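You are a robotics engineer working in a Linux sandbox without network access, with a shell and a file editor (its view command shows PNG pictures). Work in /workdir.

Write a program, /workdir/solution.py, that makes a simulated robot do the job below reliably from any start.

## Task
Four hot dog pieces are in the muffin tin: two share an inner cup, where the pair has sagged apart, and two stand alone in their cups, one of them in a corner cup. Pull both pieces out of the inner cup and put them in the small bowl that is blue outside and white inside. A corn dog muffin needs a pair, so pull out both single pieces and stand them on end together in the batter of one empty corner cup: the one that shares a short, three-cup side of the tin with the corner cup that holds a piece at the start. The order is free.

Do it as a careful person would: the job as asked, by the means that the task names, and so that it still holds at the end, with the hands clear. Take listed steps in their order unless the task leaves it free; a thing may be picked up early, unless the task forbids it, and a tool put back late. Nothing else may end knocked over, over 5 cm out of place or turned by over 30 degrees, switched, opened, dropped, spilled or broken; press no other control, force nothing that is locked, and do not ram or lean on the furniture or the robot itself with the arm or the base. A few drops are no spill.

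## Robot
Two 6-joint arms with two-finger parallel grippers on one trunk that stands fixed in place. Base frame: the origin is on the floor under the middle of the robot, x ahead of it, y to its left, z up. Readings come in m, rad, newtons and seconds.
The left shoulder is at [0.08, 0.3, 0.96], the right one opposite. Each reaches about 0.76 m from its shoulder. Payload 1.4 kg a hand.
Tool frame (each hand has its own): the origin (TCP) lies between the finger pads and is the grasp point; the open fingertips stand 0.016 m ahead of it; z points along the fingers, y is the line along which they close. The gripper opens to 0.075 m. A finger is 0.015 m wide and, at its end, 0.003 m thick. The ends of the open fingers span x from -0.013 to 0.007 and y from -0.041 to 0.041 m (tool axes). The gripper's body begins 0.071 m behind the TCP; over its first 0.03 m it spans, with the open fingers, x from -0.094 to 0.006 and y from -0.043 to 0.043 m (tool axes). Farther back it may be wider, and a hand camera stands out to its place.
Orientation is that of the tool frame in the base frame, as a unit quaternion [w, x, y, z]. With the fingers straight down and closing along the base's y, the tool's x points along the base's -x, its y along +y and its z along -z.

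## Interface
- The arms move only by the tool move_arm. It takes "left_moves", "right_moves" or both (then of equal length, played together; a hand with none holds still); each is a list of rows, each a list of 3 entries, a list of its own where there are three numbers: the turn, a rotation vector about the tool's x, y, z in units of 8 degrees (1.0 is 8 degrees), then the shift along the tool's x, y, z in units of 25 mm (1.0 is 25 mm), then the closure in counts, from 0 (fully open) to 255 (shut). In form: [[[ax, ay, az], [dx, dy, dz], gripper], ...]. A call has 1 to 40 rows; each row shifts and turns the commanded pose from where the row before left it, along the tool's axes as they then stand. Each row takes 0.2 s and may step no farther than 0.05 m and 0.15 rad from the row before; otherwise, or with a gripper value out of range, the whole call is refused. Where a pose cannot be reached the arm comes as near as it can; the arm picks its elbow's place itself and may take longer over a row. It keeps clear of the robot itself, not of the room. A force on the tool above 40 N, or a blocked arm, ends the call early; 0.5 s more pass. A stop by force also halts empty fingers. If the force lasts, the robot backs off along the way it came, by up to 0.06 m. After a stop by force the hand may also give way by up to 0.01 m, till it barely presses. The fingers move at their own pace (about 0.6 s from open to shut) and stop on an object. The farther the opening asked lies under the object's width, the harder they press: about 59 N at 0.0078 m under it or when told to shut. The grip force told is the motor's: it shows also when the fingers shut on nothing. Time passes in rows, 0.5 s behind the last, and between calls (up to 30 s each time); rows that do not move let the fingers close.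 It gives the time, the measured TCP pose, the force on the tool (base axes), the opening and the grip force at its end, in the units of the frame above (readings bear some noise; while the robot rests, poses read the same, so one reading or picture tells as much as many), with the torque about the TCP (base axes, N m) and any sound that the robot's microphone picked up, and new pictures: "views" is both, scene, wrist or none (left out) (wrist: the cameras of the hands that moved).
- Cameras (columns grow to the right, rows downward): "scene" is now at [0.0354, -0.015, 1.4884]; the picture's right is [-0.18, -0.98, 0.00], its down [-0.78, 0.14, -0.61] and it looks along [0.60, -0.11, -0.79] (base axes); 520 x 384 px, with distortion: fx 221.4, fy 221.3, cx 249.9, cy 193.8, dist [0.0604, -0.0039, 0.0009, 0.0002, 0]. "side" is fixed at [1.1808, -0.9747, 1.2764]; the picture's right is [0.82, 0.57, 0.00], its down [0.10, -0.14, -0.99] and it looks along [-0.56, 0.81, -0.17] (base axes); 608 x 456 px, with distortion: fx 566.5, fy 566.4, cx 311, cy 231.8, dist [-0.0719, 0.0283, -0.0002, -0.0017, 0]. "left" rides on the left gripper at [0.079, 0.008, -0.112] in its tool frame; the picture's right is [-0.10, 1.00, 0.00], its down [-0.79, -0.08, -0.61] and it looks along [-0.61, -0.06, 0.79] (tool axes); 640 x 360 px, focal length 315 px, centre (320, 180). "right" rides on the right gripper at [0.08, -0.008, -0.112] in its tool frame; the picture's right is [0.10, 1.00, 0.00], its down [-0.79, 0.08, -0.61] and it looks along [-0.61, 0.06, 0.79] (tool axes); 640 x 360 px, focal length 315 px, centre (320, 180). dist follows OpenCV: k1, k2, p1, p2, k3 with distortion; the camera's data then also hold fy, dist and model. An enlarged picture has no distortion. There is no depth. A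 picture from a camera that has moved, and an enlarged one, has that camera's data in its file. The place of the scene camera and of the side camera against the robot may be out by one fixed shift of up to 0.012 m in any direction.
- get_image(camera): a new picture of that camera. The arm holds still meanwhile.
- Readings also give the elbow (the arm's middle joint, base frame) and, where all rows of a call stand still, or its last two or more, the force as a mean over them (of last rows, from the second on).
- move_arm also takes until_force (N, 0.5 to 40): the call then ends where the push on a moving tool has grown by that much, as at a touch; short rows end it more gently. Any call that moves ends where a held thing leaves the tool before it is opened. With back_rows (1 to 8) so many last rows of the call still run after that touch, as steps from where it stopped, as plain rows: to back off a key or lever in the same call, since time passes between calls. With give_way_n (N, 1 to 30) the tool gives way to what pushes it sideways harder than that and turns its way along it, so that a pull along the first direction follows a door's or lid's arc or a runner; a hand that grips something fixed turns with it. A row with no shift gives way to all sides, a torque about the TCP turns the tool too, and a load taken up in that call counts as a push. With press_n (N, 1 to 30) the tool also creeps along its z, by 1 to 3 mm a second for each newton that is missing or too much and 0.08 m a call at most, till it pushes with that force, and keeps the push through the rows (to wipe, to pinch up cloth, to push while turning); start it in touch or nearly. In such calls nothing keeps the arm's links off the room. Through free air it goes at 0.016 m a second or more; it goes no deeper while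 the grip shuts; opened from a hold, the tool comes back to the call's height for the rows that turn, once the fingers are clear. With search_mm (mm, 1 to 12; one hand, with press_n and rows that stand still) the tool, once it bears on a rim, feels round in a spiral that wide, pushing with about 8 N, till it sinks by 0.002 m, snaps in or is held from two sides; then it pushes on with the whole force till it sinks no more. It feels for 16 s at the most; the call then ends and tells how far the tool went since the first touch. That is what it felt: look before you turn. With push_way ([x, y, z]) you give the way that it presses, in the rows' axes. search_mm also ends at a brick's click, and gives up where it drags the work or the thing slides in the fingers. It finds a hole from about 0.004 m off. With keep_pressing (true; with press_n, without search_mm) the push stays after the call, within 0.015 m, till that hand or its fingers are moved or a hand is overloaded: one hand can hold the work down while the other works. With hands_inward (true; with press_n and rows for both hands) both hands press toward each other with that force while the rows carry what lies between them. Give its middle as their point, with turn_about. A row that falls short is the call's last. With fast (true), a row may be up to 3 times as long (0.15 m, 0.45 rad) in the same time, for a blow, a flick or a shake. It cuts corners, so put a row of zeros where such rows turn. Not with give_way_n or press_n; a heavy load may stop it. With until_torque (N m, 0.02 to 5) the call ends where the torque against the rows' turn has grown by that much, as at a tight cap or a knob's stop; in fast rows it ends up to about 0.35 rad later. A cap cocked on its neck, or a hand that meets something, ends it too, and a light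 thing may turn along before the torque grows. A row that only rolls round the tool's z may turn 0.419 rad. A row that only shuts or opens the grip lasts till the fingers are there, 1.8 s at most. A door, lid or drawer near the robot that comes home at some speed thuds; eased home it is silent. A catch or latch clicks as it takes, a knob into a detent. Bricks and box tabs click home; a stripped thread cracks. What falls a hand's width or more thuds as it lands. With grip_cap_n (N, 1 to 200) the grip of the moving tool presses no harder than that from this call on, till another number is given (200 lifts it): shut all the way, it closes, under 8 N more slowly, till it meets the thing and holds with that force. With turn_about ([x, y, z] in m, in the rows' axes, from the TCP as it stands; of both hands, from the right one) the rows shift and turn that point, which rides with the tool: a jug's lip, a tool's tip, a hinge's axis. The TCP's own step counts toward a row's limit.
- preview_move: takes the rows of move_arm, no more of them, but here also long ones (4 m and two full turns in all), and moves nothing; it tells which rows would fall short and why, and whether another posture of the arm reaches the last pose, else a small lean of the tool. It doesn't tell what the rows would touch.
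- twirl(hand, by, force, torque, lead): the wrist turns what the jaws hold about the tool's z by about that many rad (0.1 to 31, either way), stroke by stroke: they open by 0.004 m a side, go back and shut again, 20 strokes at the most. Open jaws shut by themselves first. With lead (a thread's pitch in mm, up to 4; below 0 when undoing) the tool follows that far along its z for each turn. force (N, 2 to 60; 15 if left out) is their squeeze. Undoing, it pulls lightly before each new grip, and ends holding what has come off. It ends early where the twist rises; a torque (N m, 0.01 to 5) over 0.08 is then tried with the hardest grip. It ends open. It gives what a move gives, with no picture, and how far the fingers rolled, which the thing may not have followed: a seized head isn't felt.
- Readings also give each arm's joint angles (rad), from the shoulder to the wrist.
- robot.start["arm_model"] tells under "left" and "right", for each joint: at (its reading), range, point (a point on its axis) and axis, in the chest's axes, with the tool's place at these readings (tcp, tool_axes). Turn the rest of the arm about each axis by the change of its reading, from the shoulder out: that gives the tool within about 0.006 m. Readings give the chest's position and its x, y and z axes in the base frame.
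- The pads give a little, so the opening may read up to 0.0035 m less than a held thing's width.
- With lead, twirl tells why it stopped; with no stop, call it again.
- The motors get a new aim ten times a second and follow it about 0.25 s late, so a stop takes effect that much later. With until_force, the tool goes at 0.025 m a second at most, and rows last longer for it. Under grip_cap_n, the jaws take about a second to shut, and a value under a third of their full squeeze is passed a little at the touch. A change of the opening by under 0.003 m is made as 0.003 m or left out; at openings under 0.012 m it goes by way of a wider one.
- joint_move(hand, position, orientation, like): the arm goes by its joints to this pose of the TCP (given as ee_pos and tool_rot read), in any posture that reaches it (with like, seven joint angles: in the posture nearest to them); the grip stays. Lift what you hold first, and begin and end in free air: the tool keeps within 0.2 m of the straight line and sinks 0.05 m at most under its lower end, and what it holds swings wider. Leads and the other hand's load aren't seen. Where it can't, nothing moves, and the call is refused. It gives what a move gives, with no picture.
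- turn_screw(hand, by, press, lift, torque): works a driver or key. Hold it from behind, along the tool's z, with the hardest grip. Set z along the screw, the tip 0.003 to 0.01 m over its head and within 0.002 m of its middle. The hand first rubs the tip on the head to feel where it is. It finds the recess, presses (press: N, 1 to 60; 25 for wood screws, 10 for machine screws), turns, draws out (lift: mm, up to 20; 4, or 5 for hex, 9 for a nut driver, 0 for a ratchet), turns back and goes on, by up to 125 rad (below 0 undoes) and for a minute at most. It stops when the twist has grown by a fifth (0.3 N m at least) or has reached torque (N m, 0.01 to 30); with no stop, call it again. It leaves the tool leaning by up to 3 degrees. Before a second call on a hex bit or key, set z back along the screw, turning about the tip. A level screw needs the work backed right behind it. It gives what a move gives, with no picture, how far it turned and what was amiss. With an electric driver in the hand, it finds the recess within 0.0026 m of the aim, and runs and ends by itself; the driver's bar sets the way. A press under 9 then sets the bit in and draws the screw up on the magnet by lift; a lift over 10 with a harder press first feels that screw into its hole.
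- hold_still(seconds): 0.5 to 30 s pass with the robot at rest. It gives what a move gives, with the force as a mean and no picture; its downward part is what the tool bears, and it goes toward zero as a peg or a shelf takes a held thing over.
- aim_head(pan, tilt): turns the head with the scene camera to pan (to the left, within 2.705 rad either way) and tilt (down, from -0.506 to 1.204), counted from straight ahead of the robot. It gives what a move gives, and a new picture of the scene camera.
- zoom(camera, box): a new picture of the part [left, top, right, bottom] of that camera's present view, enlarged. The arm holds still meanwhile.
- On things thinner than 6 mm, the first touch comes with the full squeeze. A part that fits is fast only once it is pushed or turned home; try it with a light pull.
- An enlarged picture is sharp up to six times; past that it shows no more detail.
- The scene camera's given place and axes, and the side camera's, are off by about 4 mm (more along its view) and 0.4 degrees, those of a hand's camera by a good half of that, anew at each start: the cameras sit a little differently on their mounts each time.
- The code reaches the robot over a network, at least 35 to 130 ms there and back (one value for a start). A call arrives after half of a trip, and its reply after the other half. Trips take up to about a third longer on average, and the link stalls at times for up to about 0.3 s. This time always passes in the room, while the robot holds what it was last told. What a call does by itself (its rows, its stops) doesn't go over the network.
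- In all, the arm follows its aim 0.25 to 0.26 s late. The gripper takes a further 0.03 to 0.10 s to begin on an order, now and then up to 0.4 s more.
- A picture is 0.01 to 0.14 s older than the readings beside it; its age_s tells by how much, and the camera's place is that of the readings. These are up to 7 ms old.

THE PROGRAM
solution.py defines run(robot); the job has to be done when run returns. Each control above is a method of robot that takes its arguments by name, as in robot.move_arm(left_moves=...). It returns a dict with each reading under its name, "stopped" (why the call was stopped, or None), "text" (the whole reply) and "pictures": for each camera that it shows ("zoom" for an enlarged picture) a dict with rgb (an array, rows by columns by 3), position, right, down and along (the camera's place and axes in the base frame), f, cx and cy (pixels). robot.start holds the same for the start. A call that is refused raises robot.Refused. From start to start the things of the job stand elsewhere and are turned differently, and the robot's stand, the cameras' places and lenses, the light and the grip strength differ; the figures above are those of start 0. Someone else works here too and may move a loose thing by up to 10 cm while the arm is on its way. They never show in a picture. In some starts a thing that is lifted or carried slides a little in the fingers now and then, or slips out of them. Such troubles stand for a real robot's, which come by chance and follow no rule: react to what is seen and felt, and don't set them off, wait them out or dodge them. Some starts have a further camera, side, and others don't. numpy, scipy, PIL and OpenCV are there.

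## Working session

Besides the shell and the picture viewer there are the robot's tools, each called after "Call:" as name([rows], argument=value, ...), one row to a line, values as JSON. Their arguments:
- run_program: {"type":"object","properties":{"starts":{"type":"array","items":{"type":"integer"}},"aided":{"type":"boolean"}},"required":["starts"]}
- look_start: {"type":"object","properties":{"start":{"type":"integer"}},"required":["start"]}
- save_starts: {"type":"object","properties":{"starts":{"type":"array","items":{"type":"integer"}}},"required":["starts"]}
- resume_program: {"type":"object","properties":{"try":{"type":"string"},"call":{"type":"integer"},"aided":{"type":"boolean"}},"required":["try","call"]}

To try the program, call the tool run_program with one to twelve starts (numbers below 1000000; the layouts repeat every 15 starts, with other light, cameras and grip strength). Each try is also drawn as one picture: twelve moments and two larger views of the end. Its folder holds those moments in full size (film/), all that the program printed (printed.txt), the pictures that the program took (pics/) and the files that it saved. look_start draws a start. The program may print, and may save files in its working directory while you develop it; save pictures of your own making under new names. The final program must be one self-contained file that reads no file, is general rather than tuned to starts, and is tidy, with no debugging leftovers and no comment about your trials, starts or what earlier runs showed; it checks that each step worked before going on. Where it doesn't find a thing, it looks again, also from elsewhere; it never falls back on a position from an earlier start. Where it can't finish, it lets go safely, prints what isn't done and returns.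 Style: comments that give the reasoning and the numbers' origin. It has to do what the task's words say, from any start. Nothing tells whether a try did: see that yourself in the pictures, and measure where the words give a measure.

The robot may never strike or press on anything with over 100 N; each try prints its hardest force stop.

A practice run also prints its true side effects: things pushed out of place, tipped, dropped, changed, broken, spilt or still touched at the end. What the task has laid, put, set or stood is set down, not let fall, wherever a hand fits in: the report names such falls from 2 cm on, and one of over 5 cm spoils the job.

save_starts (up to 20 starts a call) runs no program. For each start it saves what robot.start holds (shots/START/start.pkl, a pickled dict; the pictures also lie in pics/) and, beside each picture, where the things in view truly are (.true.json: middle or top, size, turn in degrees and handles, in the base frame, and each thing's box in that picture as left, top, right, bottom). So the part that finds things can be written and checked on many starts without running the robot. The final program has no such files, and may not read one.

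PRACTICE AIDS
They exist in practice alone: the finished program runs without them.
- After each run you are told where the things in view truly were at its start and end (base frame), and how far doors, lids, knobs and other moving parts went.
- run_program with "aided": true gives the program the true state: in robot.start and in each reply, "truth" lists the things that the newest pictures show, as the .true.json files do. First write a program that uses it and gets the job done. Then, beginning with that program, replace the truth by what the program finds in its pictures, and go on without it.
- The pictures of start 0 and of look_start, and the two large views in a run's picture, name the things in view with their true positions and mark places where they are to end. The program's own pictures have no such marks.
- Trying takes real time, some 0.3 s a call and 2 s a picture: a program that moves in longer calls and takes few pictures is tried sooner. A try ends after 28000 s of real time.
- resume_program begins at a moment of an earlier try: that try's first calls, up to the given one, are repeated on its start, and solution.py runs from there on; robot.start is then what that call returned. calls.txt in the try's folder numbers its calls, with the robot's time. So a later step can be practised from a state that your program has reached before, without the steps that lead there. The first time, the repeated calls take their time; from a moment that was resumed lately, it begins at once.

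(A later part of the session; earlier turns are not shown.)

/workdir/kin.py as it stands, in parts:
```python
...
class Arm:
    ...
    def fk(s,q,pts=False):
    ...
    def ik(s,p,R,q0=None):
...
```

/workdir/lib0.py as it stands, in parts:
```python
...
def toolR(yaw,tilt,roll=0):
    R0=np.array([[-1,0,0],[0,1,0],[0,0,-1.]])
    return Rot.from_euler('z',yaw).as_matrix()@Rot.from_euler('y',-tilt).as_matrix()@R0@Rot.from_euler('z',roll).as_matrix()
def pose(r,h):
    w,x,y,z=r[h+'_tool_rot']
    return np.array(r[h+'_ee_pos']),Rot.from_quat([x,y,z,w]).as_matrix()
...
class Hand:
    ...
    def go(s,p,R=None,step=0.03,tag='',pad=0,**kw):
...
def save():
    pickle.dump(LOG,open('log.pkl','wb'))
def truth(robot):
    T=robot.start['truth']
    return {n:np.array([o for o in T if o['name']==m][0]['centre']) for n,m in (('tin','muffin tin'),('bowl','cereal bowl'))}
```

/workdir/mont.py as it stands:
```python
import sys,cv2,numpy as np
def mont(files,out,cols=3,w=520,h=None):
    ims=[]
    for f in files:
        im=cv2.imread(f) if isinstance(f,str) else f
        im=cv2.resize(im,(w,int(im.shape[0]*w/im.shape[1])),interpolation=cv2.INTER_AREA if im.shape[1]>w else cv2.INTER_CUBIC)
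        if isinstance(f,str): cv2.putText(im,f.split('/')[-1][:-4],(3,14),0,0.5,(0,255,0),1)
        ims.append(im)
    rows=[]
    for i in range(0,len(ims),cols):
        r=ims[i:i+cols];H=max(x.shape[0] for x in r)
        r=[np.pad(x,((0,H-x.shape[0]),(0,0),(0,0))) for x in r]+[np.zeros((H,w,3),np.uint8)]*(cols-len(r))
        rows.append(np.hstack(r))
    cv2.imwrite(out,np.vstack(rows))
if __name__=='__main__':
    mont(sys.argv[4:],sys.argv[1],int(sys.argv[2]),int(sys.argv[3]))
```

View /workdir/my/a.png

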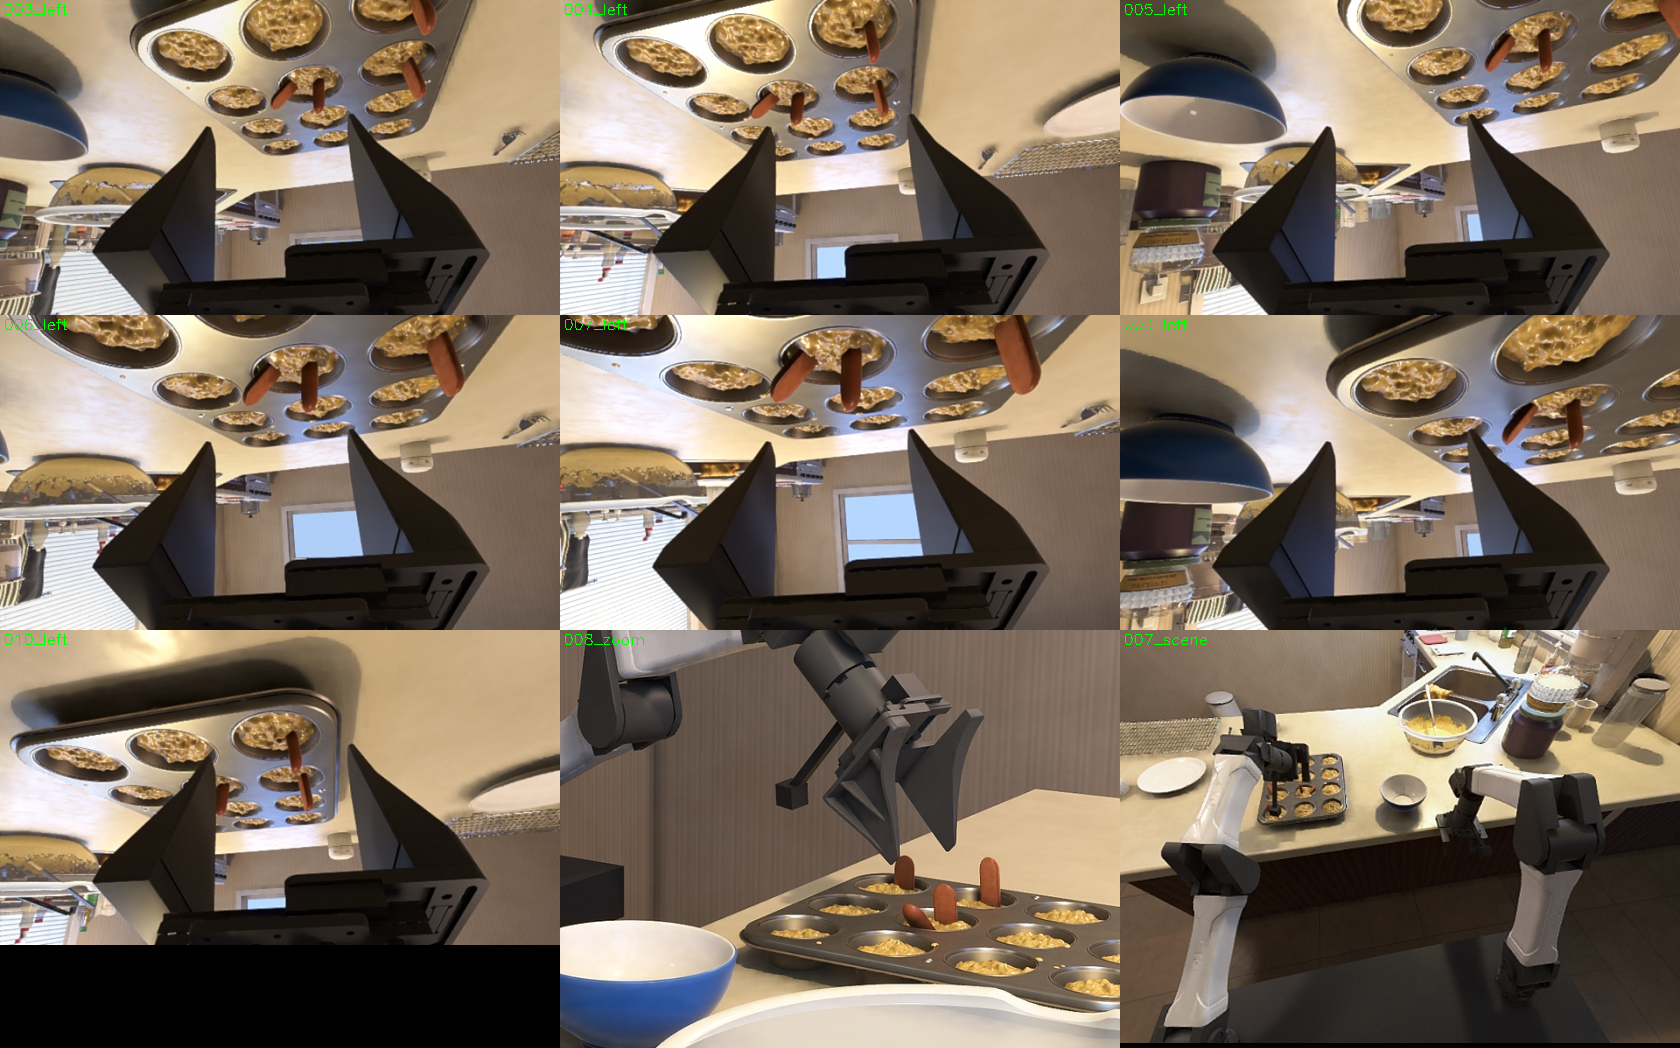

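```bash
cd /workdir; cat > an1.py <<'E'
import pickle,numpy as np
from kin import *
from lib0 import pose
np.set_printoptions(linewidth=200,suppress=True,precision=3)
d=pickle.load(open('shots/0/start.pkl','rb'));a=Arm(d,'left')
L=pickle.load(open('runs/003_start0/log.pkl','rb'))
for tag,h,p,R,r in L[:9]:
    q=np.array(r['left_joint angles']);pf,Rf=a.fk(q);pm,Rm=pose(r,'left')
    qc,e=a.ik(p,R,q)
    print(tag,q[a.idx],'fk-read',((pf-pm)*1000).round(1),'qerr',((q-qc)[a.idx]*1000).round(0),round(e,4),qc[3].round(3))
for tag,h,p,R,r in L[9:]:
    print(tag,np.array(r['left_joint angles'])[a.idx],r['left_ee_pos'])
E
python3 an1.py
```

```text
 [ 0.007  0.36   1.384  1.408  1.578 -0.005] fk-read [ 0.2 -0.2 -0.3] qerr [ 1. 15.  6. -5.  1. -1.] 0.0 1.378
 [ 0.003  0.147  1.405  1.169  1.573 -0.003] fk-read [-0.   0.1  0. ] qerr [  3.  15. -15.  15.   2.  -3.] 0.0 1.42
look [0.283 0.86  0.318 1.34  1.571 0.003] fk-read [-0.3 -0.1  0.1] qerr [ -5. -38.  77. -48.   0.   3.] 0.0009 0.241
look [0.14  0.691 0.641 1.215 1.571 0.   ] fk-read [-0.3 -0.6 -0.1] qerr [  3.  22. -28.  22.   0.   0.] 0.0 0.669
look [0.424 0.888 0.311 1.237 1.571 0.   ] fk-read [ 0.1  0.1 -0.3] qerr [ -3. -36.  71. -35.   0.   0.] 0.0017 0.24
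look [ 0.255  0.857  0.586  0.916  1.571 -0.002] fk-read [-0.1  0.4 -0.5] qerr [  0.   3. -16.  16.   0.  -2.] 0.0 0.602
look [ 0.236  1.049  0.302  0.93   1.571 -0.002] fk-read [-0.3 -1.  -0.1] qerr [ 19. -67.  62.  78.   0.  -2.] 0.0066 0.24
look [0.421 0.789 0.787 0.853 1.569 0.007] fk-read [-0.4 -0.6 -0.5] qerr [ 18. -90. 146.  16.  -2.   7.] 0.0 0.641
look [ 0.108  0.546  1.087  0.958  1.574 -0.007] fk-read [-0.3 -0.5  0.2] qerr [ 11. -46.  39.  67.   3.  -7.] 0.0 1.048
step01 [ 0.106  0.548  1.072  0.965  1.574 -0.005] [0.5519, 0.2483, 1.0062]
step01 [ 0.106  0.55   1.047  0.974  1.576 -0.007] [0.5544, 0.2479, 1.0126]
step01 [ 0.106  0.567  1.023  0.983  1.576 -0.007] [0.5576, 0.2476, 1.0116]
step01 [ 0.106  0.581  1.002  0.988  1.576 -0.007] [0.5606, 0.2472, 1.0118]
step0-1 [ 0.106  0.581  1.007  0.988  1.576 -0.007] [0.5597, 0.2477, 1.01]
step0-1 [ 0.106  0.578  1.03   0.988  1.576 -0.007] [0.5553, 0.2479, 1.0038]
step0-1 [ 0.108  0.564  1.051  0.983  1.576 -0.007] [0.5525, 0.2477, 1.0044]
step0-1 [ 0.108  0.548  1.075  0.976  1.576 -0.007] [0.5493, 0.248, 1.0036]
step11 [ 0.106  0.548  1.075  0.976  1.574 -0.007] [0.5492, 0.249, 1.0037]
step11 [ 0.098  0.545  1.079  0.974  1.573 -0.012] [0.5492, 0.2531, 1.0039]
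step11 [ 0.091  0.545  1.079  0.974  1.569 -0.017] [0.5493, 0.256, 1.0039]
step11 [ 0.084  0.545  1.079  0.974  1.566 -0.024] [0.5495, 0.2593, 1.004]
step1-1 [ 0.086  0.545  1.08   0.974  1.566 -0.024] [0.5496, 0.258, 1.0044]
step1-1 [ 0.089  0.545  1.08   0.974  1.567 -0.023] [0.5492, 0.2566, 1.0042]
step1-1 [ 0.094  0.545  1.08   0.974  1.567 -0.019] [0.5491, 0.2537, 1.0045]
step1-1 [ 0.103  0.545  1.08   0.974  1.569 -0.012] [0.5487, 0.2495, 1.0045]
step21 [ 0.103  0.545  1.072  0.979  1.569 -0.012] [0.549, 0.2496, 1.0068]
step21 [ 0.103  0.545  1.051  0.99   1.569 -0.012] [0.5501, 0.2496, 1.0129]
step21 [ 0.103  0.545  1.04   1.002  1.569 -0.012] [0.5491, 0.2497, 1.0148]
step21 [ 0.103  0.545  1.016  1.018  1.569 -0.012] [0.5494, 0.2494, 1.0216]
step2-1 [ 0.103  0.545  1.018  1.016  1.569 -0.012] [0.5498, 0.2493, 1.0216]
step2-1 [ 0.103  0.545  1.038  1.007  1.569 -0.012] [0.5485, 0.2496, 1.0153]
step2-1 [ 0.103  0.545  1.051  0.995  1.569 -0.012] [0.5491, 0.2495, 1.0125]
step2-1 [ 0.101  0.545  1.075  0.977  1.569 -0.012] [0.5486, 0.25, 1.0057]
still [ 0.103  0.545  1.075  0.977  1.569 -0.012] [0.5486, 0.2497, 1.0058]
still [ 0.103  0.545  1.075  0.977  1.569 -0.012] [0.5486, 0.2497, 1.0058]
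still [ 0.103  0.545  1.075  0.977  1.569 -0.012] [0.5486, 0.2497, 1.0058]
```

```bash
cd /workdir; cat > an2.py <<'E'
import cv2,json,numpy as np
def load(f):
    c=json.load(open(f+'.json'));c['rgb']=cv2.imread(f+'.png')[...,::-1].copy();return c
def proj(c,P):
    d=np.asarray(P)-np.array(c['position'])
    z=d@np.array(c['along'])
    return np.stack([c['cx']+c['f']*(d@np.array(c['right']))/z,c['cy']+c['f']*(d@np.array(c['down']))/z],-1)
def top(c,ctr,z,half=(.2,.16),res=0.0005):
    xs=ctr[0]+np.arange(half[0],-half[0],-res);ys=ctr[1]+np.arange(half[1],-half[1],-res)
    X,Y=np.meshgrid(xs,ys,indexing='ij')
    uv=proj(c,np.stack([X,Y,X*0+z],-1)).astype(np.float32)
    return cv2.remap(c['rgb'],uv[...,0]-.5,uv[...,1]-.5,cv2.INTER_CUBIC)
if __name__=='__main__':
    a=top(load('runs/002_start0/pics/001_zoom'),(.735,.15),.941)
    b=top(load('runs/003_start0/pics/004_left'),(.735,.15),.941)
    for im in (a,b):
        for x in (-.126,-.042,.042,.126):
            for y in (-.087,0,.087):
                cv2.circle(im,(int((.16-y)/.0005),int((.2-x)/.0005)),int(.034/.0005),(0,255,0),1)
    cv2.imwrite('my/a.png',np.hstack([a,b])[...,::-1])
    w=cv2.imread('runs/003_start0/pics/006_left.png')[::-1,::-1][160:,:]
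    cv2.imwrite('my/b.png',cv2.resize(w,None,fx=2.2,fy=2.2,interpolation=cv2.INTER_CUBIC))
E
python3 an2.py
```

```text
(no output)
```

View /workdir/my/a.png

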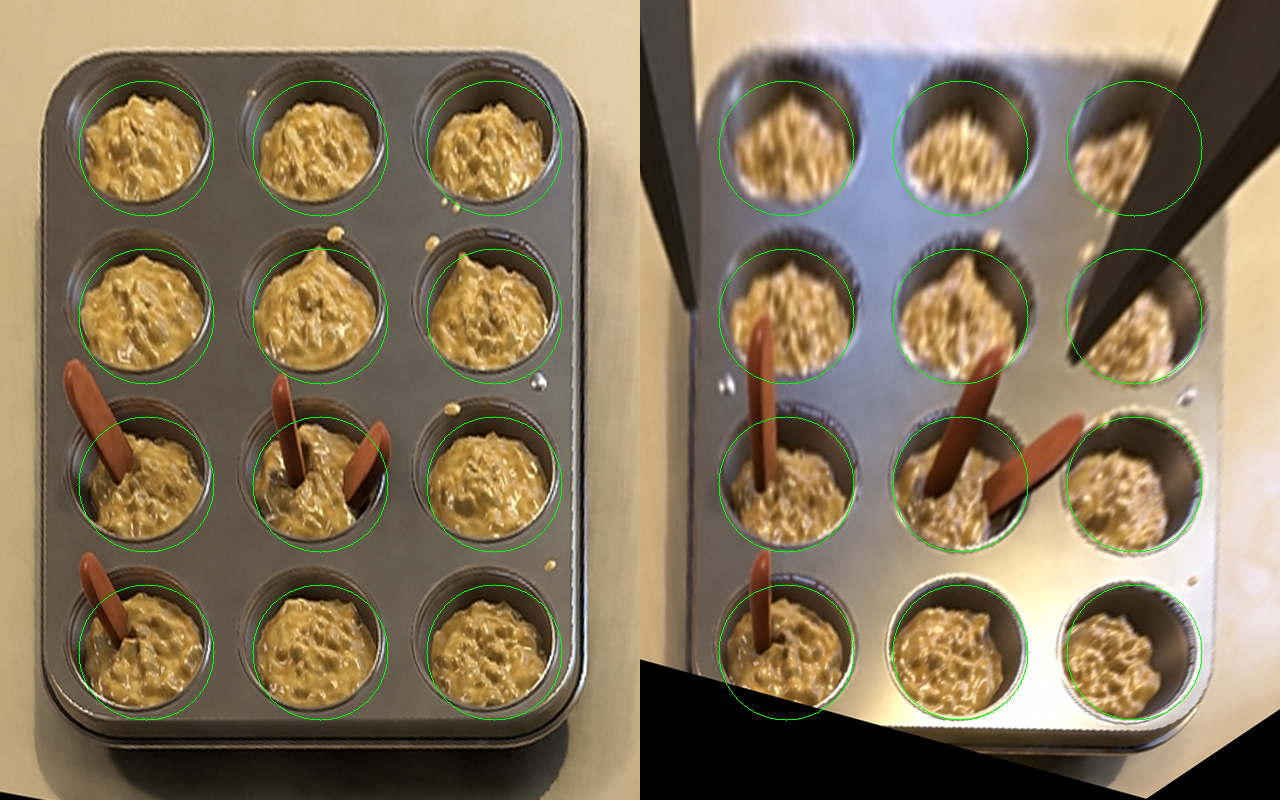

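View /workdir/my/b.png

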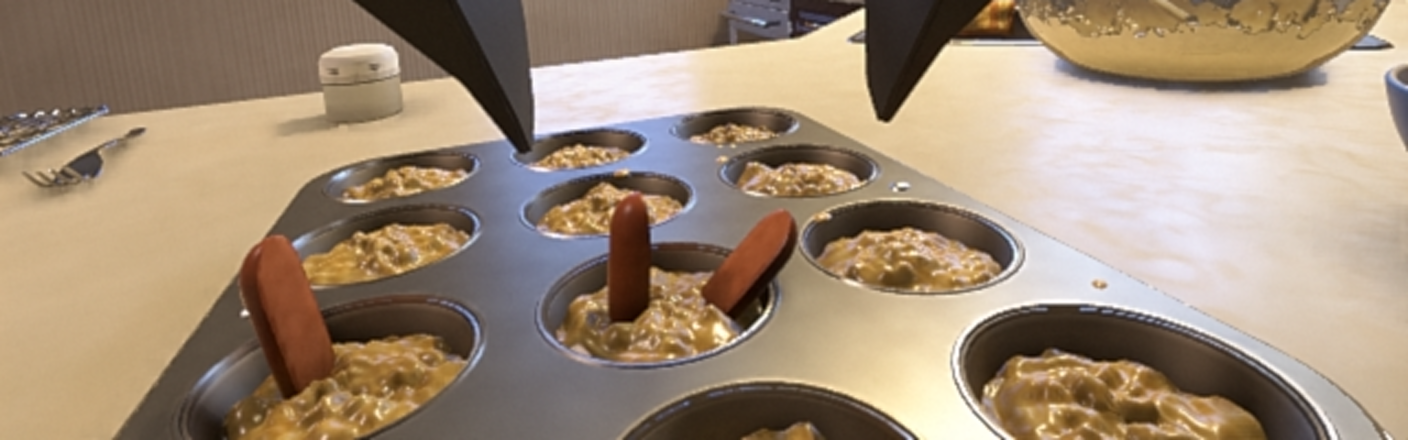

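```bash
cd /workdir; cat > vis.py <<'E'
import numpy as np, cv2
from scipy.spatial.transform import Rotation as Rot
from scipy.optimize import least_squares
from scipy import ndimage
CUPS=np.array([[x,y] for x in (-.126,-.042,.042,.126) for y in (-.087,0,.087)])
RIM=0.0345
def rotv(v): return Rot.from_rotvec(v).as_matrix()
class View:
    def __init__(s,pic):
        s.rgb=np.asarray(pic['rgb']);s.p=np.array(pic['position'],float)
        R=np.array([pic['right'],pic['down'],pic['along']],float).T
        u,_,vt=np.linalg.svd(R);s.R=u@vt
        s.f=float(pic['f']);s.c=np.array([pic['cx'],pic['cy']])-0.5
        s.dist=np.array(pic['dist'],float) if pic.get('dist') is not None else None
        s.h,s.w=s.rgb.shape[:2]
        s.free=np.ones((s.h,s.w),np.float32)
    def project(s,P,p=None,R=None):
        d=(np.asarray(P)-(s.p if p is None else p))@(s.R if R is None else R)
        xy=d[...,:2]/np.maximum(d[...,2:],1e-3)
        if s.dist is not None:
            r2=np.minimum((xy**2).sum(-1,keepdims=True),4)
            xy=xy*(1+s.dist[0]*r2+s.dist[1]*r2**2)
        return xy*s.f+s.c
    def rays(s,uv):
        xy=(np.asarray(uv,float)-s.c)/s.f
        if s.dist is not None:
            x0=xy
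            for _ in range(6):
                r2=(xy**2).sum(-1,keepdims=True);xy=x0/(1+s.dist[0]*r2+s.dist[1]*r2**2)
        d=np.concatenate([xy,np.ones_like(xy[...,:1])],-1)@s.R.T
        return d/np.linalg.norm(d,axis=-1,keepdims=True)
def sample(im,uv,fill=0):
    sh=uv.shape[:-1];n=int(np.prod(sh));w=1024
    m=np.zeros((-(-n//w)*w,2),np.float32);m[:n]=np.clip(uv.reshape(-1,2),-1e4,1e4)
    o=cv2.remap(im,m.reshape(-1,w,2),None,cv2.INTER_LINEAR,borderMode=cv2.BORDER_CONSTANT,borderValue=fill)
    return o.reshape((-1,)+im.shape[2:])[:n].reshape(sh+im.shape[2:])
def tensor(v,sig=0.8):
    g=np.log(cv2.GaussianBlur(v.rgb.astype(np.float32),(0,0),sig)+25)
    gx=cv2.Sobel(g,cv2.CV_32F,1,0,scale=1/8);gy=cv2.Sobel(g,cv2.CV_32F,0,1,scale=1/8)
    J=np.stack([(gx*gx).mean(2),(gx*gy).mean(2),(gy*gy).mean(2)],-1)
    return J/(J[...,:1]+J[...,2:]+0.04**2)
def rim_points(tin,n=40):
    a=np.arange(n)*2*np.pi/n
    c,s=np.cos(tin[3]),np.sin(tin[3])
    C=np.c_[CUPS@np.array([[c,s],[-s,c]])+tin[:2],np.full(12,tin[2])]
    out=np.c_[np.cos(a),np.sin(a),0*a]
    return np.repeat(C,n,0),np.tile(out,(12,1))
def normals(v,P,out,p,R):
    t=v.project(P+1e-3*np.cross([0,0,1],out),p,R)-v.project(P,p,R)
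    n=np.stack([t[...,1],-t[...,0]],-1);n/=np.linalg.norm(n,axis=-1,keepdims=True)+1e-9
    k=((v.project(P+1e-3*out,p,R)-v.project(P,p,R))*n).sum(-1)
    return n*np.sign(k)[...,None],np.abs(k)
def across(J,n):
    return J[...,0]*n[...,0]**2+2*J[...,1]*n[...,0]*n[...,1]+J[...,2]*n[...,1]**2
def coarse(v,tin,J,pivot,span=8,step=1.0):
    C,out=rim_points(tin,16)
    P=C+RIM*out;Q=C+(RIM+0.0075)*out
    Jb=cv2.GaussianBlur(J,(0,0),2.0)
    n,_=normals(v,P,out,v.p,v.R)
    g=np.radians(np.arange(-span,span+.01,step))
    W=np.stack(np.meshgrid(g,g,g,indexing='ij'),-1).reshape(-1,3)
    M=Rot.from_rotvec(W).as_matrix()
    def uv(X):
        return v.project(np.einsum('nj,kji->kni',X-pivot,M)+pivot)
    a,b=uv(P),uv(Q)
    w=sample(v.free,a)*sample(v.free,b)
    sc=(w*(across(sample(Jb,a),n)-across(sample(Jb,b),n))).sum(1)
    k=np.argmax(sc)
    return pivot+M[k]@(v.p-pivot),M[k]@v.R,sc[k]
def refine(v,tin,J,p,R,pivot,sp=0.01,sr=0.05,windows=(10,7,5,4,3,2.5,2.5),dbg=None):
    C,out=rim_points(tin)
    P=C+RIM*out
    p0,R0=p,R;x=np.zeros(6)
    def pose(x):
        M=rotv(x[3:]);return pivot+x[:3]+M@(p0-pivot),M@R0
    for win in windows:
        p,R=pose(x)
        uv=v.project(P,p,R);n,k=normals(v,P,out,p,R)
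        off=np.linspace(-1,1,21)*win
        sig=np.maximum(0.6*k,0.5)
        def energy(d):
            return across(sample(J,uv[:,None]+d[...,None]*n[:,None]),n[:,None])
        o=off[None]+0*k[:,None]
        e=(energy(o-sig[:,None])+energy(o)+energy(o+sig[:,None]))/3
        gap=np.maximum(4.5*k,2.5)[:,None]
        e=e-(energy(o+gap)+energy(o+1.4*gap))/2
        e=e*np.exp(-0.5*(off/win)**2)
        j=e.argmax(1);best=e.max(1)
        wt=np.clip(e-0.7*best[:,None],0,None);d=(wt*off).sum(1)/(wt.sum(1)+1e-9)
        d=np.where(np.abs(d-off[j])<win/2,d,off[j])
        vis=(sample(v.free,uv)>0.99)&(sample(v.free,uv+(gap*1.4+win)*n)>.99)
        ok=vis&(best>0.1)
        m=uv+d[:,None]*n
        s=np.sqrt(0.7**2+(0.7*k)**2)
        def res(x):
            r=((v.project(P[ok],*pose(x))-m[ok])*n[ok]).sum(1)/s[ok]
            r=np.sign(r)*np.sqrt(np.log1p((r/ (win/2.5))**2))*(win/2.5)*np.sqrt(best[ok])*0.5
            return np.r_[r,x[:3]/sp,x[3:]/sr]
        sol=least_squares(res,x,x_scale=[1e-3]*3+[1e-2]*3,max_nfev=15);x=sol.x
    p,R=pose(x)
    r=((v.project(P,p,R)-m)*n).sum(1)/s
    good=ok&(np.abs(r)<1.2)
    cov=np.linalg.inv(sol.jac.T@sol.jac)
    if dbg is not None: dbg.update(uv=v.project(P,p,R),m=m,ok=ok,good=good,cov=cov)
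    return p,R,good.sum(),vis.sum()
E
cat > an3.py <<'E'
import pickle,time
from vis import *
from lib0 import pose
from mont import mont
np.set_printoptions(linewidth=200,suppress=True,precision=1)
L=pickle.load(open('runs/003_start0/log.pkl','rb'))
tin=np.array([.735,.15,.941,0]);ims=[]
for tag,h,p,R,r in L[2:9]:
    v=View(r['pictures']['left']);pm,Rm=pose(r,'left')
    t=time.time();J=tensor(v);p1,R1,sc=coarse(v,tin,J,pm);D={}
    p2,R2,g,n=refine(v,tin,J,p1,R1,pm,dbg=D)
    M=R2@v.R.T;tcp=p2+M@(pm-v.p)
    print('dp',(tcp-pm)*1000,'rot world',np.degrees(Rot.from_matrix(M).as_rotvec()),'tool',np.degrees(Rot.from_matrix(Rm.T@M@Rm).as_rotvec()),round(sc),g,n,'sd',np.sqrt(np.diag(D['cov']))[:3]*1000,round(time.time()-t,2))
    im=cv2.resize(v.rgb[:,:,::-1],None,fx=2,fy=2)
    for u,gd in zip(D['uv'],D['good']): cv2.circle(im,tuple(np.clip(u*2+.5,-99,9999).round().astype(int)),2,(0,255,0) if gd else (0,0,255),-1)
    ims.append(im[:400,200:1100])
mont(ims[:6],'my/a.png',2,800)
E
python3 an3.py
```

```text
dp [-5.9  3.8 -3.2] rot world [0.3 2.  0.9] tool [-0.3  2.  -0.9] 42 326 448 sd [0.6 0.7 0.7] 0.34
dp [-4.5  0.4  3.3] rot world [-0.3  1.   0.8] tool [-0.   0.9 -0.9] 60 346 468 sd [0.7 0.7 0.7] 0.24
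dp [-5.1  4.3 -1.7] rot world [0.3 1.7 0.8] tool [-0.2  1.7 -0.9] 38 252 366 sd [0.9 1.  1. ] 0.24
dp [-4.1  0.5 -1.8] rot world [-0.1  1.4  0.5] tool [-0.   1.3 -0.7] 37 268 388 sd [0.6 0.6 0.4] 0.23
dp [-6.1  1.  -6.5] rot world [-0.2  1.8  0.4] tool [ 0.1  1.7 -0.8] 19 229 359 sd [0.6 0.6 0.4] 0.24
dp [-4.8  1.9 -2.1] rot world [0.4 1.4 0.9] tool [-0.5  1.5 -0.8] 27 224 379 sd [0.9 0.5 0.6] 0.24
dp [-4.4 -0.  -0.1] rot world [-0.4  1.2  0.7] tool [ 0.1  1.1 -0.9] 38 272 480 sd [0.8 0.6 0.7] 0.23
```

View /workdir/my/a.png

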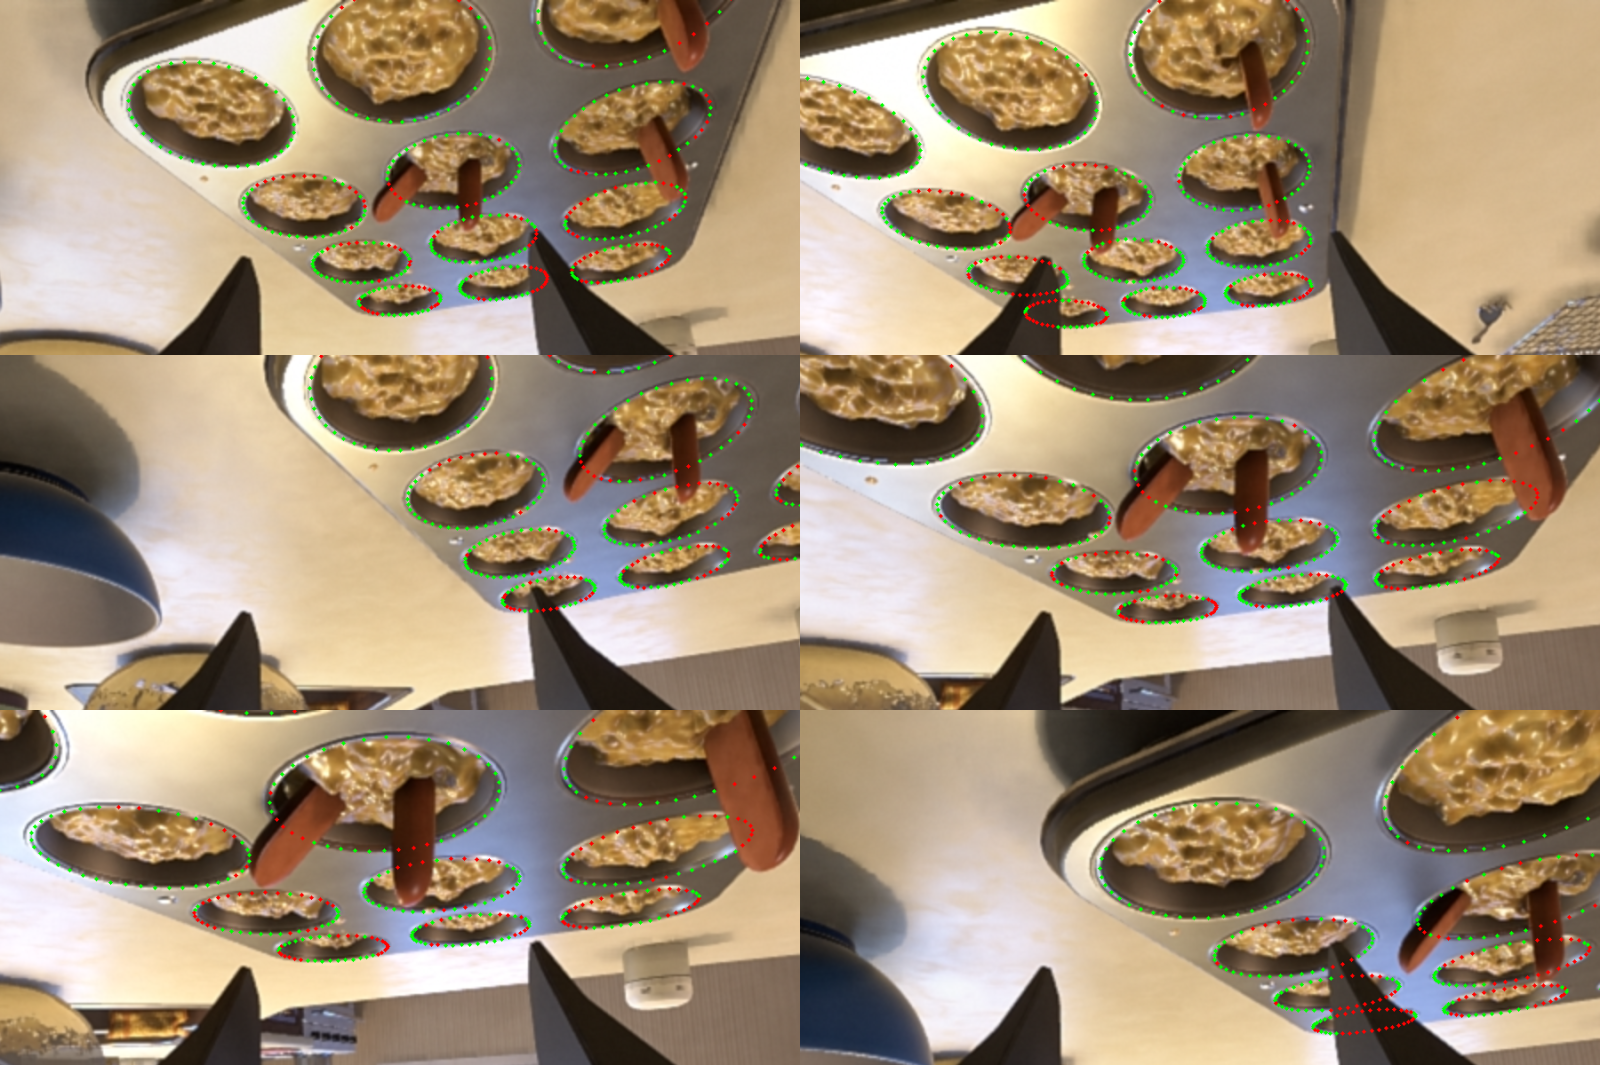

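```bash
cd /workdir; cat lib0.py > solution.py; cat >> solution.py <<'E'
def run(robot):
    T=truth(robot);tin=T['tin'];d=np.radians
    for h,sy in (('left',.3),('right',-.3)):
        L=Hand(robot,h)
        L.go([L.p[0]-0.02,L.p[1],max(L.p[2],0.99)])
        L.go([0.36,sy,1.05],toolR(0,d(25)))
        p=np.array([tin[0]-.12,tin[1]+sy*.1,1.01]);yaw=np.arctan2(p[1]-sy,p[0]-.06)
        L.go(p,toolR(yaw,d(42)),tag='look',views='wrist')
        fw=np.array([np.cos(yaw),np.sin(yaw),0]);up=np.array([0,0,1.]);sd=np.cross(up,fw)
        for nm,ax,n in (('dn',-up,5),('up',up,5),('fw',fw,4),('bk',-fw,4),('lf',sd,2),('rt',-sd,3)):
            for i in range(n):
                L.go(L.p+0.004*ax,tag=nm,views='wrist')
        L.go([0.36,sy,1.05],toolR(0,d(25)))
    save()
E
cat > an4.py <<'E'
import pickle,time,sys,json
from vis import *
from lib0 import pose
from kin import Arm
np.set_printoptions(linewidth=220,suppress=True,precision=1,formatter={'float':lambda x:f'{x:5.1f}'})
run=sys.argv[1];st=run.split('start')[1]
L=pickle.load(open(f'runs/{run}/log.pkl','rb'));S=pickle.load(open(f'shots/{st}/start.pkl','rb'))
T=json.load(open(f'shots/{st}/pics/000_scene.true.json'))['things'];c=[o for o in T if o['name']=='muffin tin'][0]['centre']
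tin=np.array([c[0],c[1],.941,0])
for tag,h,p,R,r in L:
    if h not in r['pictures']: continue
    a=Arm(S,h)
    v=View(r['pictures'][h]);pm,Rm=pose(r,h)
    J=tensor(v);p1,R1,sc=coarse(v,tin,J,pm);D={}
    p2,R2,g,n=refine(v,tin,J,p1,R1,pm,dbg=D)
    M=R2@v.R.T;tcp=p2+M@(pm-v.p)
    q=np.array(r[h+'_joint angles']);qc,_=a.ik(p,R,q);qt,_=a.ik(tcp,M@Rm,q)
    print(h[0],f'{tag:4s}','read-cmd',(pm-p)*1000,'true-read',(tcp-pm)*1000,'rot',np.degrees(Rot.from_matrix(Rm.T@M@Rm).as_rotvec()),'q-qc',((q-qc)[a.idx]*1000).round().astype(int),'qt-q',((qt-q)[a.idx]*1000).round().astype(int),g,n)
E
```

```text
(no output)
```

Call:
run_program(starts=[3], aided=true)

```text
start 3: the program ran to its end; ended at 51 s after 54 calls; force stops 0; side effects: none; picture: runs/004_start3/film.png
truly, at the start (base frame, m): hot dog piece middle [0.588, 0.059, 0.943], turned 8.0 degrees; cereal bowl middle [0.464, -0.208, 0.944], turned -2.0 degrees; hot dog piece middle [0.578, 0.023, 0.942], turned 174.0 degrees; hot dog piece middle [0.507, 0.149, 0.941], turned 0.0 degrees; near row first muffin cup top [0.498, -0.037, 0.912], turned 0.0 degrees; hot dog piece middle [0.591, 0.151, 0.945], turned -14.0 degrees; muffin tin middle [0.624, 0.05, 0.925], turned 0.0 degrees
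truly, at the end (base frame, m): hot dog piece middle [0.588, 0.059, 0.943], turned 8.0 degrees; cereal bowl middle [0.464, -0.208, 0.944], turned -2.0 degrees; hot dog piece middle [0.578, 0.023, 0.942], turned 174.0 degrees; hot dog piece middle [0.507, 0.149, 0.941], turned 0.0 degrees; near row first muffin cup top [0.498, -0.037, 0.912], turned 0.0 degrees; hot dog piece middle [0.591, 0.151, 0.945], turned -14.0 degrees; muffin tin middle [0.624, 0.05, 0.925], turned 0.0 degrees; side plate middle [0.725, 0.5, 0.92], turned -180.0 degrees
err mm [-0.9 -1.2  2.1] deg [ 0.2  0.1 -0.5] F [2.1, 1.8, 1.0] w 0.0749 0.1 None []
up right t 34.8 cmd [0.504 0.02  0.994] err mm [-1.1 -1.3 -2.1] deg [ 0.   0.2 -0.6] F [-4.7, -2.9, -3.2] w 0.0749 0.0 None []
up right t 35.6 cmd [0.504 0.02  0.998] err mm [-0.8 -1.3 -2.1] deg [ 0.2  0.1 -0.5] F [-4.2, -2.8, -3.0] w 0.0749 0.1 None []
up right t 36.4 cmd [0.504 0.02  1.002] err mm [-0.3 -0.7 -1.4] deg [ 0.3 -0.2 -0.5] F [-3.7, -3.1, -2.4] w 0.0749 0.2 None []
up right t 37.1 cmd [0.504 0.02  1.006] err mm [-0.4 -1.3  0. ] deg [ 0.3 -0.2 -0.5] F [-4.4, -3.0, -2.8] w 0.0749 0.0 None []
up right t 37.9 cmd [0.504 0.02  1.01 ] err mm [ 0.2 -1.2  1.4] deg [ 0.4 -0.3 -0.5] F [-1.9, -2.3, -1.9] w 0.0749 0.1 None []
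fw right t 38.8 cmd [0.5072 0.0223 1.01  ] err mm [-0.1 -0.9  2.9] deg [ 0.3 -0.4 -0.5] F [-9.5, -7.9, -5.1] w 0.0749 0.1 None []
fw right t 39.6 cmd [0.5105 0.0247 1.01  ] err mm [-0.4 -1.2  3.5] deg [ 0.3 -0.4 -0.5] F [-6.4, -4.9, -3.0] w 0.0749 0.0 None []
fw right t 40.4 cmd [0.5137 0.027  1.01  ] err mm [ 0.3 -0.7  2.9] deg [ 0.3 -0.4 -0.4] F [-7.8, -4.9, -3.7] w 0.0749 0.1 None []
fw right t 41.3 cmd [0.517  0.0294 1.01  ] err mm [ 0.3 -1.8  2.9] deg [ 0.3 -0.4 -0.5] F [-10.3, -7.3, -4.3] w 0.0749 0.1 None []
bk right t 42.1 cmd [0.5137 0.027  1.01  ] err mm [ 1.8  0.2 -0.9] deg [ 0.  -0.  -0.5] F [2.8, 1.1, 2.2] w 0.0749 0.0 None []
bk right t 42.9 cmd [0.5105 0.0247 1.01  ] err mm [ 0.6 -0.8 -9.1] deg [-0.7  1.  -0.5] F [8.7, 6.2, 2.6] w 0.0749 0.1 None []
bk right t 43.7 cmd [0.5072 0.0223 1.01  ] err mm [ 1.7 -1.3 -6.7] deg [-0.6  0.8 -0.6] F [10.4, 7.5, 3.8] w 0.0749 0.1 None []
bk right t 44.5 cmd [0.504 0.02  1.01 ] err mm [ 0.7 -1.  -7.6] deg [-0.6  0.8 -0.5] F [6.2, 4.7, 2.8] w 0.0749 0.1 None []
lf right t 45.2 cmd [0.5017 0.0232 1.01  ] err mm [ 1.4 -2.  -7.5] deg [-0.6  0.9 -0.2] F [5.7, 3.7, 3.3] w 0.0749 0.2 None []
lf right t 46.0 cmd [0.4993 0.0265 1.01  ] err mm [ 0.5 -1.3 -7.1] deg [-0.6  0.8  0.1] F [7.5, 4.6, 2.8] w 0.0749 0.1 None []
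rt right t 46.8 cmd [0.5017 0.0232 1.01  ] err mm [-0.5  0.5 -7.3] deg [-0.5  0.9 -0.1] F [3.7, 3.2, 1.6] w 0.0749 0.0 None []
rt right t 47.5 cmd [0.504 0.02  1.01 ] err mm [-0.7  0.7 -7.5] deg [-0.5  0.9 -0.2] F [3.6, 1.6, 1.0] w 0.0749 0.1 None []
rt right t 48.3 cmd [0.5063 0.0168 1.01  ] err mm [-0.5  0.9 -7.5] deg [-0.6  0.8 -0.2] F [4.0, 3.0, 1.2] w 0.0749 0.1 None []
 right t 51.3 cmd [ 0.36 -0.3   1.05] err mm [ 3.6  1.7 -0.1] deg [-0.1 -0.4 -0.2] F [3.3, 0.9, 3.1] w 0.0749 0.1 None []
```

```bash
cd /workdir; python3 an4.py $(ls runs | tail -1) | sed 's/  */ /g'
```

```text
l look read-cmd [ -2.9 2.5 0.3] true-read [ -7.5 11.2 -1.0] rot [ -0.6 2.9 -1.7] q-qc [ 1 -10 11 3 9 10] qt-q [-17 -4 -16 70 -2 17] 234 460
l dn read-cmd [ -0.6 1.1 5.9] true-read [ -3.4 9.1 -6.3] rot [ 0.4 1.9 -2.2] q-qc [ 1 -9 -3 6 9 10] qt-q [-24 -4 11 22 -23 21] 310 456
l dn read-cmd [ -0.1 0.8 6.0] true-read [ -3.7 9.2 -5.3] rot [ 0.3 2.2 -2.1] q-qc [ 1 -9 -8 7 9 10] qt-q [-22 2 0 36 -18 21] 307 460
l dn read-cmd [ 0.0 0.7 6.3] true-read [ -3.3 9.2 -6.0] rot [ 0.4 2.0 -2.2] q-qc [ 1 -9 -8 9 9 10] qt-q [-23 0 5 27 -21 22] 300 461
l dn read-cmd [ -0.3 1.1 5.2] true-read [ -2.4 8.3 0.5] rot [ -0.6 3.2 -0.1] q-qc [ 1 -9 -6 9 9 9] qt-q [-12 24 -61 92 2 -7] 188 460
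l dn read-cmd [ -0.3 1.2 5.2] true-read [ -3.3 8.7 1.4] rot [ -0.9 3.4 0.1] q-qc [ 1 -9 -4 6 9 9] qt-q [-10 22 -65 101 9 -8] 194 462
l up read-cmd [ -0.8 1.1 1.1] true-read [ -2.6 8.4 0.6] rot [ -0.8 3.3 -0.1] q-qc [ 1 -9 12 -7 9 9] qt-q [-11 24 -64 96 6 -5] 180 462
l up read-cmd [ -0.7 1.6 -0.2] true-read [ -3.1 8.6 1.5] rot [ -0.9 3.4 0.1] q-qc [ 1 -9 14 -11 9 9] qt-q [-10 26 -70 106 9 -10] 193 460
l up read-cmd [ -0.7 1.5 -0.6] true-read [ -2.8 8.4 1.2] rot [ -0.7 3.3 0.1] q-qc [ 1 -8 15 -11 9 9] qt-q [-11 26 -69 101 4 -10] 188 459
l up read-cmd [ -0.7 1.3 -0.1] true-read [ -7.7 11.8 0.6] rot [ -0.6 3.0 -1.4] q-qc [ 1 -8 16 -11 9 9] qt-q [-17 -4 -24 79 -2 12] 216 460
l up read-cmd [ -0.7 1.4 0.2] true-read [ -3.6 9.1 -5.4] rot [ 0.4 2.1 -2.1] q-qc [ -1 -9 14 -11 9 9] qt-q [-22 0 4 32 -24 19] 305 460
l fw read-cmd [ -0.5 1.2 3.0] true-read [ -3.7 8.9 -5.7] rot [ 0.4 2.0 -2.1] q-qc [ 1 -12 14 -11 9 9] qt-q [-23 -2 7 27 -23 20] 308 448
l fw read-cmd [ -0.3 1.3 3.5] true-read [ -5.9 9.6 -2.7] rot [ -0.3 2.5 -1.8] q-qc [ -1 -12 9 -9 9 7] qt-q [-16 0 -11 57 -9 21] 269 444
l fw read-cmd [ 0.1 0.8 3.0] true-read [ -3.2 9.2 -6.1] rot [ 0.4 2.1 -2.1] q-qc [ 1 -10 7 -8 9 7] qt-q [-23 3 2 32 -24 19] 304 442
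l fw read-cmd [ -0.2 0.9 3.0] true-read [ -6.2 11.0 -3.4] rot [ -0.2 2.6 -1.8] q-qc [ 1 -11 9 -10 9 7] qt-q [-19 -3 -4 54 -10 17] 280 440
l bk read-cmd [ 1.7 0.7 -1.0] true-read [ -3.0 8.6 -5.7] rot [ 0.4 2.0 -2.2] q-qc [-1 4 -2 -3 7 7] qt-q [-21 5 -1 32 -21 21] 294 444
l bk read-cmd [ 0.6 0.7 -6.5] true-read [ -3.3 11.1 1.5] rot [ -0.5 3.8 0.2] q-qc [ 1 14 -1 3 9 7] qt-q [-17 31 -84 119 -3 -16] 199 450
l bk read-cmd [ 0.0 0.7 -5.4] true-read [ -6.5 12.4 2.4] rot [ -0.7 3.5 -0.4] q-qc [ 1 10 0 2 9 7] qt-q [-16 12 -55 108 0 -3] 193 458
l bk read-cmd [ 0.0 0.6 -6.0] true-read [ -2.9 9.0 2.1] rot [ -0.8 3.6 0.3] q-qc [ 1 12 -1 4 9 7] qt-q [-11 32 -84 116 6 -11] 210 458
l lf read-cmd [ -1.0 -1.1 -5.9] true-read [ -4.1 7.7 2.3] rot [ -0.5 3.6 0.5] q-qc [ 6 12 0 4 10 9] qt-q [ -7 28 -78 112 6 -14] 201 459
l lf read-cmd [ -0.9 -1.0 -5.8] true-read [ -0.9 3.9 2.9] rot [ -1.3 9.0 -0.6] q-qc [ 6 12 0 4 11 9] qt-q [ -1 153 -304 309 23 14] 157 458
l rt read-cmd [ 0.3 0.9 -5.8] true-read [ -2.3 7.5 -2.0] rot [ -0.3 5.6 -2.2] q-qc [ 0 12 2 3 7 4] qt-q [ -16 69 -137 164 -7 24] 182 460
l rt read-cmd [ 0.3 1.3 -5.8] true-read [ -3.7 10.5 2.4] rot [ -0.7 3.7 0.1] q-qc [-3 9 4 1 2 -2] qt-q [-13 28 -80 116 2 -13] 208 459
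l rt read-cmd [ -1.1 0.2 -6.5] true-read [ -6.2 10.0 2.2] rot [ -1.0 3.5 -0.4] q-qc [ 0 9 7 1 -1 -4] qt-q [ -7 14 -58 104 12 2] 206 460
r look read-cmd [ -2.5 -2.4 0.9] true-read [ -9.6 1.4 6.0] rot [ -0.0 -2.1 -1.1] q-qc [ 0 -14 17 0 5 10] qt-q [ 16 -69 102 -69 11 -8] 243 425
r dn read-cmd [ -0.6 -1.5 6.0] true-read [ -7.8 3.3 6.4] rot [ -0.0 -2.3 -1.1] q-qc [ 0 -10 -2 4 5 9] qt-q [ 17 -61 90 -67 13 -7] 234 413
r dn read-cmd [ -0.9 -1.3 3.9] true-read [ -8.5 2.7 6.4] rot [ 0.0 -2.3 -1.2] q-qc [ 0 -10 2 3 5 9] qt-q [ 17 -66 99 -75 13 -7] 241 428
r dn read-cmd [ -1.4 -1.9 1.2] true-read [ -8.8 2.7 6.4] rot [ 0.0 -2.2 -1.2] q-qc [-2 -7 8 2 5 9] qt-q [ 19 -64 91 -66 14 -6] 273 448
r dn read-cmd [ -0.5 -1.0 3.8] true-read [ -8.7 2.5 6.4] rot [ 0.0 -2.3 -1.2] q-qc [ 0 -7 -2 5 5 9] qt-q [ 17 -63 94 -70 13 -6] 269 448
r dn read-cmd [ -0.9 -1.2 2.1] true-read [ -8.3 2.2 6.3] rot [ -0.1 -2.3 -1.1] q-qc [ 0 -6 2 5 5 10] qt-q [ 15 -63 93 -71 9 -9] 278 456
r up read-cmd [ -1.1 -1.3 -2.1] true-read [ -8.5 2.3 6.4] rot [ -0.0 -2.3 -1.2] q-qc [ 0 -7 17 -10 5 10] qt-q [ 16 -63 95 -70 11 -10] 270 456
r up read-cmd [ -0.8 -1.3 -2.1] true-read [ -8.8 2.5 6.1] rot [ -0.0 -2.3 -1.2] q-qc [ 0 -9 22 -15 5 9] qt-q [ 16 -63 95 -70 10 -8] 269 454
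r up read-cmd [ -0.3 -0.7 -1.4] true-read [ -8.2 2.6 6.2] rot [ 0.0 -2.3 -1.1] q-qc [ 0 -10 23 -18 5 9] qt-q [ 17 -64 96 -74 12 -8] 247 438
r up read-cmd [ -0.4 -1.3 0.0] true-read [ -8.6 2.9 6.3] rot [ -0.1 -2.3 -1.2] q-qc [ -2 -12 23 -15 5 9] qt-q [ 19 -64 96 -73 11 -10] 249 428
r up read-cmd [ 0.2 -1.2 1.4] true-read [ -8.3 4.0 6.0] rot [ -0.0 -2.3 -1.2] q-qc [ -2 -13 17 -14 5 9] qt-q [ 19 -60 94 -73 11 -9] 234 413
r fw read-cmd [ -0.1 -0.9 2.9] true-read [ -8.2 3.1 6.8] rot [ 0.0 -2.4 -1.0] q-qc [ 0 -11 10 -8 5 7] qt-q [ 17 -68 103 -77 13 -6] 238 409
r fw read-cmd [ -0.4 -1.2 3.5] true-read [ -8.6 3.3 6.5] rot [ -0.0 -2.3 -1.2] q-qc [ 0 -14 12 -8 5 7] qt-q [ 18 -66 102 -75 13 -8] 239 407
r fw read-cmd [ 0.3 -0.7 2.9] true-read [ -8.6 2.8 6.6] rot [ -0.1 -2.3 -1.2] q-qc [ 0 -10 7 -7 5 5] qt-q [ 16 -70 111 -80 10 -9] 233 406
r fw read-cmd [ 0.3 -1.8 2.9] true-read [ -9.4 3.6 6.5] rot [ -0.1 -2.4 -1.3] q-qc [ -4 -14 16 -13 5 5] qt-q [ 21 -75 119 -83 10 -9] 238 403
r bk read-cmd [ 1.8 0.2 -0.9] true-read [ -8.6 3.8 6.0] rot [ 0.0 -2.3 -1.2] q-qc [-2 8 -8 0 5 5] qt-q [ 20 -71 112 -82 13 -6] 232 408
r bk read-cmd [ 0.6 -0.8 -9.1] true-read [ -8.0 3.6 5.3] rot [ 0.1 -2.2 -1.1] q-qc [-2 18 -2 4 5 5] qt-q [ 19 -66 103 -75 12 -6] 252 428
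r bk read-cmd [ 1.7 -1.3 -6.7] true-read [ -8.2 4.9 5.5] rot [ -0.2 -2.2 -1.3] q-qc [ -4 19 -11 11 3 5] qt-q [ 21 -62 96 -75 13 -7] 244 426
r bk read-cmd [ 0.7 -1.0 -7.6] true-read [ -8.4 3.5 5.8] rot [ -0.1 -2.2 -1.2] q-qc [-2 15 -2 5 3 5] qt-q [ 19 -64 97 -72 13 -7] 246 435
r lf read-cmd [ 1.4 -2.0 -7.5] true-read [ -8.0 3.1 5.7] rot [ -0.0 -2.3 -1.2] q-qc [-5 14 -2 5 -1 -2] qt-q [ 18 -63 97 -72 10 -8] 246 433
r lf read-cmd [ 0.5 -1.3 -7.1] true-read [ -8.4 2.9 5.7] rot [ -0.1 -2.2 -1.2] q-qc [-5 14 -1 5 -4 -3] qt-q [ 19 -65 97 -70 11 -8] 251 433
r rt read-cmd [ -0.5 0.5 -7.3] true-read [ -9.4 4.7 6.0] rot [ -0.2 -2.2 -1.4] q-qc [ 1 14 -2 5 -1 2] qt-q [ 21 -63 96 -71 11 -8] 248 433
r rt read-cmd [ -0.7 0.7 -7.5] true-read [-10.0 5.0 5.9] rot [ -0.2 -2.2 -1.4] q-qc [ 2 14 -2 5 3 5] qt-q [ 22 -66 100 -74 11 -7] 240 433
r rt read-cmd [ -0.5 0.9 -7.5] true-read [ -9.7 4.7 6.1] rot [ -0.1 -2.3 -1.3] q-qc [ 4 14 -2 5 6 6] qt-q [ 21 -66 102 -76 11 -8] 252 433
```

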